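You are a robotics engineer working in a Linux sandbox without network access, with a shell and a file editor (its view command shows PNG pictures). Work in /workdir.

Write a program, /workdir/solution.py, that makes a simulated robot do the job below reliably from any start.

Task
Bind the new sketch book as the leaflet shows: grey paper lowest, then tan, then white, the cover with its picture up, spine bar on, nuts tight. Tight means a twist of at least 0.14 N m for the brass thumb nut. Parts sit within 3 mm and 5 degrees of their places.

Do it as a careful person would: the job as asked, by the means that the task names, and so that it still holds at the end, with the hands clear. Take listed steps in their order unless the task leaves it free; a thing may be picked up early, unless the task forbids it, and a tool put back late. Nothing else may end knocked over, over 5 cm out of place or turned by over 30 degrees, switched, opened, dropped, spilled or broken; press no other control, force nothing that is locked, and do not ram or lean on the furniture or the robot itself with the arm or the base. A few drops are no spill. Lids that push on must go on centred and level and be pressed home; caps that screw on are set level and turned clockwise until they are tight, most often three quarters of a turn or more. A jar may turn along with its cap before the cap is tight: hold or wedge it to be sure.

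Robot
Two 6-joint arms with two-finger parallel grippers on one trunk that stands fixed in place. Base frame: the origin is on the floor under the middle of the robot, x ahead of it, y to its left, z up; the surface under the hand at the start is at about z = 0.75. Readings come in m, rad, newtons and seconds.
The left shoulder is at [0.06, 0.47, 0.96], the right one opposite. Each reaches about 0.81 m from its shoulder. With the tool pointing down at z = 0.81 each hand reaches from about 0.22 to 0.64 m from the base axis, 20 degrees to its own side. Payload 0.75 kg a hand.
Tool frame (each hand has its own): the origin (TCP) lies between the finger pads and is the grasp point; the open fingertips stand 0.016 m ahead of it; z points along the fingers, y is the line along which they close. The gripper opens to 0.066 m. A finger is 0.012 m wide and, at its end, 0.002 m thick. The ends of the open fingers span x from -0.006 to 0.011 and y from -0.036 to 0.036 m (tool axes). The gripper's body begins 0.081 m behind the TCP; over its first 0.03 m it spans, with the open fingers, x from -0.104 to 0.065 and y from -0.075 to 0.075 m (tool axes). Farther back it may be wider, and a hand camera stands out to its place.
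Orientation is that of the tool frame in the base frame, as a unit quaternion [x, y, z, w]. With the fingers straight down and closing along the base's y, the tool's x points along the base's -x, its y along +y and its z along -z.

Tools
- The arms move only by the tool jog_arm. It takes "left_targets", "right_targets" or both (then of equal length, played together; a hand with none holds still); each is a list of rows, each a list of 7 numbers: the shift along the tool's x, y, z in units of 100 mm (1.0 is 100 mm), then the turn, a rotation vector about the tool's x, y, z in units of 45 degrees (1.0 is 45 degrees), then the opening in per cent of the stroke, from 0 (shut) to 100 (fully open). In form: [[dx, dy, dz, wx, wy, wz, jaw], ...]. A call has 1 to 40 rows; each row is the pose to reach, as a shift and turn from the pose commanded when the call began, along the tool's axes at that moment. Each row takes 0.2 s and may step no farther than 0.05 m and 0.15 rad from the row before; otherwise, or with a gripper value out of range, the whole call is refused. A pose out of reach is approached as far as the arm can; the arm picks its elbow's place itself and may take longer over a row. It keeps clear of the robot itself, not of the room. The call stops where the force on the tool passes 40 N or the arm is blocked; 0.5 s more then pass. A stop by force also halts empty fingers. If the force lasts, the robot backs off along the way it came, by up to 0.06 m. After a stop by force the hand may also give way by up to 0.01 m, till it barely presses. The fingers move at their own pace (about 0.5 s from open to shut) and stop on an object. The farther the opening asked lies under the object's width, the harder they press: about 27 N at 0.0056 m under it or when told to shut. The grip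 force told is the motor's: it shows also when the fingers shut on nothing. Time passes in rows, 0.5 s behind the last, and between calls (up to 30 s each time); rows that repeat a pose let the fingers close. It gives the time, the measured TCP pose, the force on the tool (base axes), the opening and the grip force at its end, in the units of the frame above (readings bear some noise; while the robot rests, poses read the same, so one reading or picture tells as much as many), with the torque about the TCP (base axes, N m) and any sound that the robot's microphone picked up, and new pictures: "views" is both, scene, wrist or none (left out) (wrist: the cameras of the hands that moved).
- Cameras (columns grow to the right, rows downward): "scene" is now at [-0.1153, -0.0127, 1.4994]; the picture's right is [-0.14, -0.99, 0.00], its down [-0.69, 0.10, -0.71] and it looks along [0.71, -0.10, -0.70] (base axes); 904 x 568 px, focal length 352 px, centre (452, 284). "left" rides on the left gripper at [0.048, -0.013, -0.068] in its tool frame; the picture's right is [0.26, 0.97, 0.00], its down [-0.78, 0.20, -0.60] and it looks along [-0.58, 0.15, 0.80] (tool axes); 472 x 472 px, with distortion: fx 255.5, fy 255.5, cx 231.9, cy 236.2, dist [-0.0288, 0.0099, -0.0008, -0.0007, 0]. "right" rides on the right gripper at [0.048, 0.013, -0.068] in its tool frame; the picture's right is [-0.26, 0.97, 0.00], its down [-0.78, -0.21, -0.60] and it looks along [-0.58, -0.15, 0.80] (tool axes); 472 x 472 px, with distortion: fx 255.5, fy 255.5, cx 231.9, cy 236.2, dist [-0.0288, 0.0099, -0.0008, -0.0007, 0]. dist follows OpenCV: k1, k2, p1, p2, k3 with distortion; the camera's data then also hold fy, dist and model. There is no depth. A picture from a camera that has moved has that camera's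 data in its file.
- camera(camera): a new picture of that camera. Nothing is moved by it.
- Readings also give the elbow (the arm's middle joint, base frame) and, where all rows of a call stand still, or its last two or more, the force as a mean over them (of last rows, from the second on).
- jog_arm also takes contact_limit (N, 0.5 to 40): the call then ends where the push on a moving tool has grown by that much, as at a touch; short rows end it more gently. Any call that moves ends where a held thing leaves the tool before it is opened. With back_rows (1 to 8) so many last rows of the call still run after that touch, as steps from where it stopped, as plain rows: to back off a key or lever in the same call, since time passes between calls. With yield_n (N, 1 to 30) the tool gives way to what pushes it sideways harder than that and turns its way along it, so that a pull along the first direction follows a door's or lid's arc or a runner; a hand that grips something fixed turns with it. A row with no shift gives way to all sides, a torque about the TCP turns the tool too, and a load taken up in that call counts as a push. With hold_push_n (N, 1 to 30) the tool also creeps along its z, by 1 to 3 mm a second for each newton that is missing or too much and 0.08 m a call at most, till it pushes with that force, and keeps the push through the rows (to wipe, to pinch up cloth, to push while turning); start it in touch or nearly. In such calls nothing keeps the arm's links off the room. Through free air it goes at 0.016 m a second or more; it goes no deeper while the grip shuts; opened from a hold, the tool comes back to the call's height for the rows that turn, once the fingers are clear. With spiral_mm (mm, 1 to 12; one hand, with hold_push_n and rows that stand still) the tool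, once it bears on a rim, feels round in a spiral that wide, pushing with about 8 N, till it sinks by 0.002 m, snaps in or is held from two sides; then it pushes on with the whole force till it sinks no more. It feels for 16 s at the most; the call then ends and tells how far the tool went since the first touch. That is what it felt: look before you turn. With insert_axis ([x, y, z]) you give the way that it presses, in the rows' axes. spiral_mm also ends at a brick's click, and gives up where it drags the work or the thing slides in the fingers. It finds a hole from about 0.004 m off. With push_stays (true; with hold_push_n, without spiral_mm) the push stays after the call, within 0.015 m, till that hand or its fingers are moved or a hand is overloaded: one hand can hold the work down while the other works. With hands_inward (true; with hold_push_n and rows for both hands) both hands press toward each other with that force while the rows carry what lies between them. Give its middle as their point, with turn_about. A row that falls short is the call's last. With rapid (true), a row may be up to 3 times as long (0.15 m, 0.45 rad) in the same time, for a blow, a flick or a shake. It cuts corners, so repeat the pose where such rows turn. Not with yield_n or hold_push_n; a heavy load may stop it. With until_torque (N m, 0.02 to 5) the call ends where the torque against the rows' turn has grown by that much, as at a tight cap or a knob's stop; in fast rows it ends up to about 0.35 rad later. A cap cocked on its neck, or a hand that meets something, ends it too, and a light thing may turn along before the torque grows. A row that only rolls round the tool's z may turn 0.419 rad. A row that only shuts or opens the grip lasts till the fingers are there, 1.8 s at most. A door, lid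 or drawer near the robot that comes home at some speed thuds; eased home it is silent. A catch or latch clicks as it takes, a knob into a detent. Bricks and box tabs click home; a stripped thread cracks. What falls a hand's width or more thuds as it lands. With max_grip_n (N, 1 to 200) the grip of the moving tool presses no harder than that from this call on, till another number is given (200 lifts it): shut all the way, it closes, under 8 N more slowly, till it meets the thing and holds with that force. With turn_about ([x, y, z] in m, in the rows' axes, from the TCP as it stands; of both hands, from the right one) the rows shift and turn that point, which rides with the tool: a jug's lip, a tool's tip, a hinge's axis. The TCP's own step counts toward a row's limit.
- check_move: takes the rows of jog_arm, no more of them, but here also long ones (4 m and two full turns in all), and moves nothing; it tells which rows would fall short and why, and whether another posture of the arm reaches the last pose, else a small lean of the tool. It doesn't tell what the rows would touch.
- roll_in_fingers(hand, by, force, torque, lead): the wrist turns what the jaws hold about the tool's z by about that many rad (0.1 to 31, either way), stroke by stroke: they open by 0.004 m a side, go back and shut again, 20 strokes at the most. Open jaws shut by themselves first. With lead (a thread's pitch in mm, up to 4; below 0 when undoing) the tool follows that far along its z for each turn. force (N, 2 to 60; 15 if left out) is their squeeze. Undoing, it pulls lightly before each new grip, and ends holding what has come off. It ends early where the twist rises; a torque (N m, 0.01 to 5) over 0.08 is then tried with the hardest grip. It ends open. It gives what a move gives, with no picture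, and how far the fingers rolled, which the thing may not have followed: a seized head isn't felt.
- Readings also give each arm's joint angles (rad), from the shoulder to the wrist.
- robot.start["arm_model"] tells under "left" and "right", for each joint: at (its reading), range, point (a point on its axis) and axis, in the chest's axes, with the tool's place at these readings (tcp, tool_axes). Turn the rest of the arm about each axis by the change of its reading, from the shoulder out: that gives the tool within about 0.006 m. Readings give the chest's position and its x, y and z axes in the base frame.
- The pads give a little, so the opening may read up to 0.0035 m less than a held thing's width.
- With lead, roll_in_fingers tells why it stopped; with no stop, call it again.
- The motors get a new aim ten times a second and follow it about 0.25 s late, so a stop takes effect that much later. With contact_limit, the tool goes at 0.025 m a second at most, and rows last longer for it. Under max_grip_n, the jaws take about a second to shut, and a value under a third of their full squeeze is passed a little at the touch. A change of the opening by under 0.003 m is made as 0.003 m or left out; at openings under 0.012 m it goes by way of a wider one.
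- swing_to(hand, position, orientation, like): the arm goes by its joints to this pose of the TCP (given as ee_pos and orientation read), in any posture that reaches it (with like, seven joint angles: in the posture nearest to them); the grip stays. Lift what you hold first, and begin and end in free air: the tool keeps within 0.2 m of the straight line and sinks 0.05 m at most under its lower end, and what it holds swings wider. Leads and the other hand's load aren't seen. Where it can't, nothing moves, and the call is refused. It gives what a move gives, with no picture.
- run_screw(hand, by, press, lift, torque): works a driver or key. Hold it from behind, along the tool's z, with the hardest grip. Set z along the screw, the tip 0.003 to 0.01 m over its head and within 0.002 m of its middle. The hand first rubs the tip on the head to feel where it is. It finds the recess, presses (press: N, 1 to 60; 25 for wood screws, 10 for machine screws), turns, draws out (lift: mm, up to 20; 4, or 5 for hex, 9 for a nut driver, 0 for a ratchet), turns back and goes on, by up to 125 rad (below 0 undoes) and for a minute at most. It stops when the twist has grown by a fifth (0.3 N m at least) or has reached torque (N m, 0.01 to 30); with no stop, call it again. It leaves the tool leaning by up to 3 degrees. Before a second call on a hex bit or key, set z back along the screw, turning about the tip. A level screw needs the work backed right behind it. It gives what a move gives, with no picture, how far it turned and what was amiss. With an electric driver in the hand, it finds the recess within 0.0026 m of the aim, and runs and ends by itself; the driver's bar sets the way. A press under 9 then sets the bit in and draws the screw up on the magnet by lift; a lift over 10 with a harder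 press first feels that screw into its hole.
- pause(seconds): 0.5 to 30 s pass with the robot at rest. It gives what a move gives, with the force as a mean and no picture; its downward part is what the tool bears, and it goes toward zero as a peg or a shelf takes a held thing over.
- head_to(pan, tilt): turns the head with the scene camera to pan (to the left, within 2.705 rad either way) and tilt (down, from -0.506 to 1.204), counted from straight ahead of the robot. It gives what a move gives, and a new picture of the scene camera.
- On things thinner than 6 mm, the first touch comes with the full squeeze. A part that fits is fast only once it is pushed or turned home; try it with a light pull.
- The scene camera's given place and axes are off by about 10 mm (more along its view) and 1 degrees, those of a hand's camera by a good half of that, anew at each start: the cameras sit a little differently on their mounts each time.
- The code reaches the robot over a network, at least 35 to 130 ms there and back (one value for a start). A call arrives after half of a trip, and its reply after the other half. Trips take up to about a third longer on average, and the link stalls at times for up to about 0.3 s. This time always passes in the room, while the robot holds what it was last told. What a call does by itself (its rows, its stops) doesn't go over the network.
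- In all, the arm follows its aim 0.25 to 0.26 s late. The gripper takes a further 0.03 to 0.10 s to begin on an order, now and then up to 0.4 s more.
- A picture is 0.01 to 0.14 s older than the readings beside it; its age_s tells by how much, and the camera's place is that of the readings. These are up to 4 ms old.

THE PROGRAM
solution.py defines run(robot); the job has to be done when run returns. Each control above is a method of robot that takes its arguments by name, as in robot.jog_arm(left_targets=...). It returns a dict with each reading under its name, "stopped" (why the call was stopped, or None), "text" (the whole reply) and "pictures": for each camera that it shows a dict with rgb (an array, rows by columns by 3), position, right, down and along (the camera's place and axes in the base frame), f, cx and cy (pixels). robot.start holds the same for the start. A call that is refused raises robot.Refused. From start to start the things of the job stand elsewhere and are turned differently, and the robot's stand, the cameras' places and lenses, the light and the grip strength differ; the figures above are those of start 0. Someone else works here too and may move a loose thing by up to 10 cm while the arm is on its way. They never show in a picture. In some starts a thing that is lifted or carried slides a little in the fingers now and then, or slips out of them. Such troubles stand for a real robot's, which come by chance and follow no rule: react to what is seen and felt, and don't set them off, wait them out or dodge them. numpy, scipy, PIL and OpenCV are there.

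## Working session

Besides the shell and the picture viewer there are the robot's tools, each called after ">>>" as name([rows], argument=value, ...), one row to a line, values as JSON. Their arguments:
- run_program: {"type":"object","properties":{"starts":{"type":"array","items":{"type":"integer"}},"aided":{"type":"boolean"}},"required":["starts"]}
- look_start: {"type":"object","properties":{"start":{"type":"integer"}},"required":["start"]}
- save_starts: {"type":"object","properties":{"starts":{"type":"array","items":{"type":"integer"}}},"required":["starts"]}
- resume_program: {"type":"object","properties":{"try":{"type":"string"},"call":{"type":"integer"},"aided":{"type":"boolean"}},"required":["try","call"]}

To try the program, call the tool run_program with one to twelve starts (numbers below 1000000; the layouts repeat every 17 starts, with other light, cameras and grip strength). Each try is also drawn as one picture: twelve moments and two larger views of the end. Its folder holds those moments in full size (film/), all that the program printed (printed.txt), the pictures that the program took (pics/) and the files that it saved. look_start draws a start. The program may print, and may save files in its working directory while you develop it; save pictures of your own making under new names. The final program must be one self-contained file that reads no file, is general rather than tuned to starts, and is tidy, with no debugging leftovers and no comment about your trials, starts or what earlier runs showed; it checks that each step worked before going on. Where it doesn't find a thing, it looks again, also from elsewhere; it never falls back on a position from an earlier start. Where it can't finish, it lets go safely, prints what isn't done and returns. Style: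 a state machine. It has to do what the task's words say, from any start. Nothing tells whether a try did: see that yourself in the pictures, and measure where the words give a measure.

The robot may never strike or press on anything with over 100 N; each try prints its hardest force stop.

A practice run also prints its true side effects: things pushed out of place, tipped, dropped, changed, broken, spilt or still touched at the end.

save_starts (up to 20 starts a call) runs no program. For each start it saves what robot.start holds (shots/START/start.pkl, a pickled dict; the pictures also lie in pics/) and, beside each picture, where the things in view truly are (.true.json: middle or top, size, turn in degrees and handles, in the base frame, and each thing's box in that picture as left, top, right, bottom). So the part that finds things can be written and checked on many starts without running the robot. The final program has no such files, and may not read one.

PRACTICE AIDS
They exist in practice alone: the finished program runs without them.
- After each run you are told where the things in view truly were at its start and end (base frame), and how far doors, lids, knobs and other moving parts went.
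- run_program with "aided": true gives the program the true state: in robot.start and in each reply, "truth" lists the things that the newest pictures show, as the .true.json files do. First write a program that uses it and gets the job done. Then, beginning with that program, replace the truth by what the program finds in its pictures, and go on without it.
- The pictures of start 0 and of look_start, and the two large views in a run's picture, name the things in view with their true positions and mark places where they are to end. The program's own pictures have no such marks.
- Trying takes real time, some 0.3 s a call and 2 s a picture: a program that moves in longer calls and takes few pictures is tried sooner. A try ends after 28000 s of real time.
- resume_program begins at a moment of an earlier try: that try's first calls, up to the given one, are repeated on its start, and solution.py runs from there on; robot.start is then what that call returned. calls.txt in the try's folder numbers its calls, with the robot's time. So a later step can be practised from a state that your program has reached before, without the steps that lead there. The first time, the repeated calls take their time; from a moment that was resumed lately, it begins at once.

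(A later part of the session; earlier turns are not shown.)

```bash
cd /workdir && cat src/c_vision.py; cat dev/z_debug.py dev/x2.py dev/lint.py
```

```text
# ------------------------------------------------------------------ vision
# Things are found by fitting the edges of their models to a picture.

OPPONENT = np.array([[1 / 3, 1 / 3, 1 / 3], [2.0, -2.0, 0], [0.6, 0.6, -1.2]], np.float32)
SHADING = np.array([45, 8, 8])      # how much of a step in these three may be due to light alone


@dataclass
class Solid:
    """A box, or a cylinder along its z, with round holes along its z."""
    place: np.ndarray
    size: tuple
    colour: tuple
    round: bool = False
    holes: tuple = ()

    def at(self, T):
        return Solid(T @ self.place, self.size, self.colour, self.round, self.holes)

    def hit(self, rays):
        """Depth at which rays from the origin meet the solid, and the face's normal."""
        R, half = self.place[:3, :3], np.array(self.size) / 2
        eye, d = -self.place[:3, 3] @ R, rays @ R + 1e-12
        a, b = (-half - eye) / d, (half - eye) / d
        enter, leave = np.minimum(a, b), np.maximum(a, b)
        if self.round:
            dd, de = (d[:, :2] ** 2).sum(1), d[:, :2] @ eye[:2]
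            square = de ** 2 - dd * (eye[:2] @ eye[:2] - half[0] ** 2)
            root = np.sqrt(np.abs(square)) * np.sign(square)
            enter[:, :2], leave[:, :2] = ((-de - root) / dd)[:, None], ((-de + root) / dd)[:, None]
        depth = enter.max(1)
        depth[(depth > leave.min(1)) | (depth < 0)] = np.inf
        return depth, R.T[enter.argmax(1)]

    def distance(self, points):
        """How far points lie outside the solid's box."""
        beyond = np.abs(apply(inv(self.place), points)) - np.array(self.size) / 2
        return norm(np.maximum(beyond, 0), axis=1) + np.minimum(beyond.max(1), 0)

    def lowest(self):
        """The height of a cylinder's lowest point."""
        return self.place[2, 3] - (self.size[0] * norm(self.place[2, :2]) + self.size[2] * abs(self.place[2, 2])) / 2

    def outline(self, eye, step=0.0007):
        """Points along the edges that an eye may see, their directions, and which are rims of holes."""
        half = np.array(self.size) / 2
        eye = apply(inv(self.place), eye)
        lines, rings = [], [(x, y, math.copysign(half[2], eye[2]), r, True) for x, y, r in self.holes]
        if self.round:
            rings += [(0, 0, z, half[0], False) for z in (-half[2], half[2])]
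            wide = math.acos(min(1, half[0] / (norm(eye[:2]) + 1e-9)))
            for a in math.atan2(eye[1], eye[0]) + np.array([-wide, wide]):
                lines.append((half * [math.cos(a), math.sin(a), 0], 2))
        else:
            for k in range(3):
                for signs in ((1, 1), (1, -1), (-1, 1), (-1, -1)):
                    middle = half * np.insert(signs, k, 0)
                    if ((eye - middle) * middle > 0).any():
                        lines.append((middle, k))
        points, ways, rims = [], [], []
        for middle, k in lines:
            s = np.arange(step - half[k], half[k], step)
            points.append(middle + s[:, None] * np.eye(3)[k])
            ways.append(np.tile(np.eye(3)[k] * step, (len(s), 1)))
            rims.append(np.zeros(len(s), bool))
        for x, y, z, r, rim in rings:
            a = np.arange(0, 2 * math.pi, step / r)
            points.append(np.c_[x + r * np.cos(a), y + r * np.sin(a), 0 * a + z])
            ways.append(np.c_[-np.sin(a), np.cos(a), 0 * a] * step)
            rims.append(np.full(len(a), rim))
        if not points:
            return np.zeros((0, 3)), np.zeros((0, 3)), np.zeros(0, bool)
        return apply(self.place, np.vstack(points)), np.vstack(ways) @ self.place[:3, :3].T, np.concatenate(rims)


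def block(x, y, z, colour):
    """An upright box between pairs of limits."""
    limits = np.array([x, y, z], float)
    return Solid(pose(limits.mean(1)), tuple(np.abs(limits[:, 1] - limits[:, 0])), colour)


def placed(T, solids):
    return [s.at(T) for s in solids]


def cast(solids, rays, up):
    """Depth, colour and light for rays from the origin. Side faces get less light."""
    depth, light = np.full(len(rays), np.inf), np.ones(len(rays))
    colour = np.full((len(rays), 3), np.nan)
    for solid in solids:
        d, normal = solid.hit(rays)
        near = d < depth
        depth[near], colour[near], light[near] = d[near], solid.colour, 0.8 + 0.2 * np.abs(normal[near] @ up)
    return depth, colour, light


def ground(solids, places):
    """The height of the highest solid at each place (x, y); -inf where there is none."""
    places = np.reshape(places, (-1, 2))
    rays = np.c_[places / 1000, np.full(len(places), -1.0)]
    return 1000 - cast(placed(shifted(z=-1000), solids), rays, Z)[0]


class View:
    """A picture with its lens and the camera's pose. `mask` marks what the hand's own fingers hide."""

    def __init__(self, picture):
        self.rgb = np.asarray(picture["rgb"])
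        self.focal = np.array([picture["f"], picture.get("fy", picture["f"])])
        self.centre = np.array([picture["cx"], picture["cy"]], float)
        self.dist = np.array(picture.get("dist", np.zeros(5)), float)
        self.pose = pose(picture["position"], upright(np.c_[picture["right"], picture["down"], picture["along"]]))
        self.mask = np.zeros(self.rgb.shape[:2], np.uint8)
        self._blurred = {}

    def project(self, points):
        z = np.maximum(points[..., 2], 1e-4)
        x, y = points[..., 0] / z, points[..., 1] / z
        k1, k2, p1, p2, k3 = self.dist
        r = np.minimum(x * x + y * y, 3)
        g = 1 + r * (k1 + r * (k2 + r * k3))
        return np.stack([x * g + 2 * p1 * x * y + p2 * (r + 2 * x * x),
                         y * g + p1 * (r + 2 * y * y) + 2 * p2 * x * y], -1) * self.focal + self.centre

    def rays(self, pixels):
        pixels = np.asarray(pixels, float)
        rays = np.concatenate([(pixels - self.centre) / self.focal, np.ones(pixels.shape[:-1] + (1,))], -1)
        for _ in range(3):
            rays[..., :2] += (pixels - self.project(rays)) / self.focal
        return rays

    def shows(self, pixels, margin=4):
        limit = np.array(self.mask.shape[::-1]) - 1
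        u = np.clip(np.rint(pixels), 0, limit).astype(int)
        return ((pixels > margin) & (pixels < limit - margin)).all(-1) & (self.mask[u[..., 1], u[..., 0]] == 0)

    def colours(self, pixels, blur=0.7):
        """Brightness and two colour differences at pixels."""
        if blur not in self._blurred:
            self._blurred[blur] = cv2.GaussianBlur(self.rgb.astype(np.float32) @ OPPONENT.T, (0, 0), blur)
        grid = pixels.reshape(len(pixels), -1, 2).astype(np.float32)
        values = cv2.remap(self._blurred[blur], grid, None, cv2.INTER_LINEAR, borderMode=cv2.BORDER_REPLICATE)
        return values.reshape(pixels.shape[:-1] + (3,))


class Edges:
    """The edges that a model at T (in the camera's frame) should show among other solids."""

    def __init__(self, view, T, model, others, spacing, reach=1.5):
        self.view = view
        parts = [solid.outline(inv(T)[:3, 3]) for solid in model]
        points, ways, rims = (np.concatenate(column) for column in zip(*parts))
        owner = np.concatenate([np.full(len(part[0]), k) for k, part in enumerate(parts)])
        seen = apply(T, points)
        pixels = view.project(seen)
        along = view.project(apply(T, points + ways)) - pixels
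        inside = view.shows(pixels) & (seen[:, 2] > 0.01)
        dense = np.where(rims | np.array([solid.round for solid in model])[owner], 2.5, 1.0)
        keep = np.flatnonzero(np.diff(np.floor(np.cumsum(norm(along, axis=1) * inside * dense) / spacing), prepend=0))
        seen, pixels, normals = seen[keep], pixels[keep], unit(along[keep]) @ [[0, 1], [-1, 0]]
        rays = np.vstack([seen / seen[:, 2:], view.rays(pixels + reach * normals), view.rays(pixels - reach * normals)])
        depth, colour, light = cast(placed(T, model) + list(others), rays, view.pose[2, :3])
        colour, light = colour.reshape(3, -1, 3), light.reshape(3, -1, 1)
        contrast = (colour[1] * light[1] - colour[2] * light[2]) @ OPPONENT.T
        contrast = np.nan_to_num(contrast - np.clip(contrast, -SHADING, SHADING)) * ~rims[keep, None]
        good = (depth[:len(keep)] > seen[:, 2] - 0.0005) & ((colour[1] != colour[2]).any(1) | rims[keep])
        self.points, self.normals, self.contrast = points[keep][good], normals[good], contrast[good]
        self.owner, self.rims = owner[keep][good], rims[keep][good]
        self.sure = norm(self.contrast, axis=1)
        self.weight = np.where(self.rims, 1.0, np.clip(self.sure / 40, 0.35, 1))

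    def response(self, steps):
        """How far steps in colour across the edges go the way that is expected, if one is."""
        shape = (-1,) + (1,) * (steps.ndim - 2)
        signed, any_way = (steps * unit(self.contrast).reshape(shape + (3,))).sum(-1), 0.7 * norm(steps, axis=-1)
        return np.where(self.sure.reshape(shape) > 12, np.maximum(signed, np.minimum(2 * signed, any_way)), any_way)

    def score(self, T, twists, reach):
        """How well the picture agrees with the model moved by each of many twists."""
        R = T[:3, :3] @ Rotation.from_rotvec(twists[:, 3:]).as_matrix()
        seen = np.einsum("hij,nj->nhi", R, self.points, optimize=True) + apply(T, twists[:, :3])
        pixels = self.view.project(seen.astype(np.float32))
        side = reach * self.normals[:, None]
        steps = self.view.colours(pixels + side, reach / 2) - self.view.colours(pixels - side, reach / 2)
        agreement = np.clip(self.response(steps) / (20 + 0.5 * self.sure[:, None]), -0.5, 1)
        return self.weight @ (agreement * self.view.shows(pixels, 0)) / self.weight.sum()

    def measure(self, T, reach):
        """Where the picture has each edge, within `reach` pixels across it, and how strongly."""
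        pixels = self.view.project(apply(T, self.points))
        offsets = np.arange(-reach - 1, reach + 1.01, 0.5)
        across = pixels[:, None] + offsets[:, None] * self.normals[:, None]
        along = (self.normals @ [[0, 1], [-1, 0]])[:, None] * np.where(self.rims, 0.3, 1.2)[:, None, None]
        profile = sum(self.view.colours(across + k * along) for k in (-1, 0, 1)) / 3
        slope = self.response(profile[:, 2:] - profile[:, :-2])
        a, b, c, offsets = slope[:, :-2], slope[:, 1:-1], slope[:, 2:], offsets[2:-2]
        merit = np.maximum(b, 0) * (b > a) * (b >= c) * np.exp(-0.5 * (offsets / reach) ** 2)
        best = np.arange(len(pixels)), merit.argmax(1)
        offset = offsets[best[1]] + 0.25 * (a - c)[best] / np.minimum((a - 2 * b + c)[best], -1e-6)
        return pixels + offset[:, None] * self.normals, b[best] * (merit[best] > 0)

    def misfit(self, T, found):
        return ((self.view.project(apply(T, self.points)) - found) * self.normals).sum(1)

    def slopes(self, T):
        """Change of each edge's place across itself for a twist in the model's frame."""
        seen = apply(T, self.points)
        base = self.view.project(seen)
        g = np.stack([((self.view.project(seen + 1e-6 * axis) - base) * self.normals).sum(1) / 1e-6
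                      for axis in T[:3, :3].T], 1)
        return np.c_[g, np.cross(self.points, g)]


@dataclass
class Fit:
    place: np.ndarray          # of the model, in the camera's frame
    share: float = 0.0         # of the expected edges that were found
    count: int = 0
    cost: float = 0.0          # squared distance from the guess, in standard deviations
    information: np.ndarray = field(default_factory=lambda: np.zeros((6, 6)))

    @property
    def merit(self):
        return self.share * min(1.0, self.count / 25) - 0.003 * self.cost


def refine(view, model, others, guess, sigma, z, reaches, spacing):
    """Draws the model's edges onto those of the picture. Its pose is guess @ twist(sigma @ z)."""
    fit = Fit(guess)
    for step, reach in enumerate(reaches):
        T = guess @ from_twist(sigma @ z)
        if step % 2 == 0:
            edges = Edges(view, T, model, others, spacing)
            if len(edges.points) < 8:
                return fit, z
        found, strength = edges.measure(T, reach)
        trust = np.clip((strength - 2) / 8, 0, 1)
        for _ in range(3):
            back = np.eye(6)
            back[:3, :3] = rot(sigma[3:] @ z).T
            misfit, slopes = edges.misfit(T, found), edges.slopes(T)
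            weight = trust / (1 + (misfit / (0.4 * reach)) ** 2) ** 2
            J = slopes @ back @ sigma
            z = z - np.linalg.solve(J.T @ (J * weight[:, None]) + np.eye(len(z)), J.T @ (weight * misfit) + z)
            T = guess @ from_twist(sigma @ z)
        good = trust * (np.abs(edges.misfit(T, found)) < 0.9)
        fit = Fit(T, np.average(good, weights=edges.weight), int(good.sum()), z @ z, slopes.T @ (slopes * weight[:, None]))
    return fit, z


def distinct(z, count, apart):
    """The first few of ranked hypotheses that differ from each other."""
    chosen = []
    while len(z) and len(chosen) < count:
        chosen.append(z[0])
        z = z[norm((z - z[0]) @ apart.T, axis=1) > 1]
    return np.array(chosen)


def locate(view, model, others, guess, sigma, samples=1500, spacing=5):
    """Finds a model near a guess of its pose in the camera's frame; sigma spans the doubt about it."""
    rng = np.random.default_rng(0)
    best = np.zeros((1, sigma.shape[1]))
    starts = list(best)
    if samples:
        z = 1.2 * rng.normal(size=(samples, sigma.shape[1]))
        for reach, scatter in ((6, 0.3), (4, 0.15), (3, 0.08), (2, 0.0)):
            T = guess @ from_twist(sigma @ best[0] * (reach < 4))
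            edges = Edges(view, T, model, others, 3 * spacing, min(reach, 3))
            if len(edges.points) < 5:
                break
            score = edges.score(guess, z @ sigma.T, reach) - 0.003 * (z * z).sum(1)
            pixels = np.linalg.qr(edges.slopes(T) @ sigma / math.sqrt(len(edges.points)), mode="r")
            best = distinct(z[np.argsort(-score)], max(10, samples // 200) if scatter else 4, pixels / max(reach, 3))
            z = np.vstack([best, best[rng.integers(len(best), size=samples // 2)]
                           + scatter * rng.normal(size=(samples // 2, sigma.shape[1]))])
        starts += list(best[:4])
    trials = [refine(view, model, others, guess, sigma, z, (5, 4, 3, 2), 2 * spacing) for z in starts]
    z = max(trials, key=lambda trial: trial[0].merit)[1]
    return refine(view, model, others, guess, sigma, z, (3, 2, 2, 2), spacing)[0]


def find(view, model, scenery, guess, sigma, samples=600, spacing=5):
    """As locate, with all poses in the frame that the camera's pose is given in."""
    back = inv(view.pose)
    fit = locate(view, model, placed(back, scenery), back @ guess, sigma, samples, spacing)
    fit.place = view.pose @ fit.place
    return fit


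import pickle,time,os
np.set_printoptions(precision=4,suppress=True,linewidth=170)
def tw(T):
    t=to_twist(T); return '[%s | %s]'%(' '.join('%.1f'%x for x in t[:3]*1000),' '.join('%.1f'%x for x in t[3:]/DEG))
DBG=dict(n=0,fits=[],link=None,moves=[])
_view=Link.view
def view_(self,camera):
    v=_view(self,camera); DBG['n']+=1; v.n=DBG['n']; v.cam=camera; DBG['link']=self
    pickle.dump(dict(rgb=v.rgb,focal=v.focal,centre=v.centre,dist=v.dist,pose=v.pose),open('v%03d.pkl'%v.n,'wb')); return v
Link.view=view_
_call=Link.call
def call_(self,name,**kw):
    DBG['calls']=DBG.get('calls',0)+1
    r=_call(self,name,**kw)
    if r.get('stopped'): say('   STOPPED',name,r['stopped'])
    if 'sound' in r['text'] or 'heard' in r['text']: say('   SOUND',[l for l in r['text'].split('\n') if 'sound' in l or 'heard' in l])
    return r
Link.call=call_
_locate=locate
def plain(s): return (s.corners,) if isinstance(s,Finger) else (s.place,s.size,s.colour,s.round,s.holes)
def locate(view,model,others,guess,sigma,*a,**k):
    fit=_locate(view,model,others,guess,sigma,*a,**k)
    n=getattr(view,'n',0)
    if not hasattr(view,'saved'):
        view.saved=True; pickle.dump(dict(rgb=view.rgb,focal=view.focal,centre=view.centre,dist=view.dist,pose=view.pose),open('v%03d.pkl'%n,'wb'))
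    DBG['fits'].append(dict(n=n,model=[plain(s) for s in model],others=[plain(s) for s in others],guess=guess,sigma=sigma,pose=view.pose,place=fit.place.copy(),share=fit.share,mask=np.packbits(view.mask),a=a,k=k))
    if True: (print if DBG.get('verbose',False) else DBG.setdefault('log',[]).append)('    fit %d v%d %s %d solids share %.2f n %d cost %.1f moved %s'%(len(DBG['fits'])-1,n,getattr(view,'cam','')[:1],len(model),fit.share,fit.count,fit.cost,tw(inv(guess)@fit.place)))
    return fit
_play=Hand.play
def play_(self,commands):
    q0,c0=self.angles,self.command.copy(); r=_play(self,commands)
    DBG['moves'].append(dict(side=self.side,q0=q0,c0=c0,q=self.angles,c=self.command.copy(),n=len(commands),t=self.link.now['time_s'],w=self.width)); return r
Hand.play=play_
def dump():
    open('log.txt','w').write('\n'.join(DBG.get('log',[]))+'\n')
    pickle.dump(DBG.get('truths',{}),open('truths.pkl','wb')); pickle.dump(DBG['fits'],open('fits.pkl','wb')); pickle.dump(DBG['moves'],open('moves.pkl','wb'))
def say(*a): DBG.setdefault('log',[]).append(' '.join(map(str,('[%d %.0fs]'%(DBG.get('calls',0),DBG['link'].now['time_s'] if DBG['link'] else 0),*a))))
def debug_stop(state):
    DBG['nstates']=DBG.get('nstates',0)+1
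    if state.__name__ in DBG.get('until',()) or DBG['nstates']>=DBG.get('maxn',9999):
        save_state(state.__self__,state.__name__); return True
def report(self,what):
    h,n=self.left,self.link.now
    say('  ',what,'tip',((inv(self.on_post(self.post,0))@h.tool@shifted(z=0.016))[:3,3]*1000).round(1),'lean %.1f'%lean(h.tool@DOWN),'j6 %.2f'%h.angles[5],'w %.1f'%(h.width*1000),n['left_finger_force'],'F',n['left_wrist_force'],'Tz %.2f'%np.dot(n['left_torque'],-h.tool[:3,2]))
def state_of(job):
    return dict(book=job.book,rack=job.rack,stack=[plain(p) for p in job.stack],held=job.held,hands={h.side:{k:v for k,v in h.__dict__.items() if k!='link'} for h in(job.left,job.right)},extra={k:v for k,v in job.__dict__.items() if k not in('link','left','right','book','rack','stack','held') and not callable(v)})
def restore(job,s):
    job.book,job.rack,job.held=s['book'],s['rack'],s['held']; job.stack=[Solid(*t) for t in s['stack']]
    job.__dict__.update(s['extra'])
    for h in(job.left,job.right): h.__dict__.update(s['hands'][h.side])
def save_state(job,name):
    pickle.dump((state_of(job),name),open('state%03d.pkl'%DBG.get('calls',0),'wb'))
def truth_hook():
    call=Link.call
    def c2(self,name,**kw):
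        r=call(self,name,**kw)
        if name=='camera' and r.get('truth') and DBG.get('truth',True):
            DBG.setdefault('truths',{})[DBG['n']+1]=r['truth']
            say('     truth',' '.join('%s%s y%s t%s'%(x['name'][:4],x['centre'],x['yaw'],x['tilt']) for x in r['truth'] if x['name'][:4] in DBG.get('show',('bras','back','spin'))))
        return r
    Link.call=c2
def run(robot):
    job=Job(robot); DBG['link']=job.link; truth_hook()
    try: job.run()
    finally: dump()
import ast,builtins,symtable,sys
src=open('/workdir/solution.py').read(); top=symtable.symtable(src,'s','exec')
known={s.get_name() for s in top.get_symbols() if s.is_assigned() or s.is_imported() or s.is_namespace()}|set(dir(builtins))
used=set()
def walk(t):
    for s in t.get_symbols():
        if s.is_referenced() and (s.is_global() or t is top) and not (s.is_local() and t is not top):
            used.add(s.get_name())
            if s.get_name() not in known: print('UNDEFINED',s.get_name(),'in',t.get_name())
        if False: pass
        if t.get_type()=='function' and s.is_local() and not s.is_referenced() and not s.is_parameter() and len(sys.argv)>1 and s.get_name()!='_': print('unused local',s.get_name(),t.get_name())
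    for c in t.get_children(): walk(c)
walk(top)
tree=ast.parse(src)
attrs={n.attr for n in ast.walk(tree) if isinstance(n,ast.Attribute) and isinstance(n.ctx,ast.Store)}|{n.name for n in ast.walk(tree) if isinstance(n,ast.FunctionDef)}|{n.id for c in ast.walk(tree) if isinstance(c,ast.ClassDef) for b in c.body if isinstance(b,(ast.Assign,ast.AnnAssign)) for n in ast.walk(b) if isinstance(n,ast.Name)}
for n in ast.walk(tree):
    if isinstance(n,ast.Attribute) and isinstance(n.value,ast.Name) and n.value.id in('self','job','hand') and n.attr not in attrs and not n.attr.startswith('__'): print('UNDEFINED attr',n.attr,n.lineno)
if len(sys.argv)>1:
    print('unused:',sorted(known-set(dir(builtins))-used))
    loaded={n.attr for n in ast.walk(tree) if isinstance(n,ast.Attribute) and isinstance(n.ctx,ast.Load)}|used
    print('unused attrs:',sorted(attrs-loaded-{n.id for n in ast.walk(tree) if isinstance(n,ast.Name) and isinstance(n.ctx,ast.Load)}))
```

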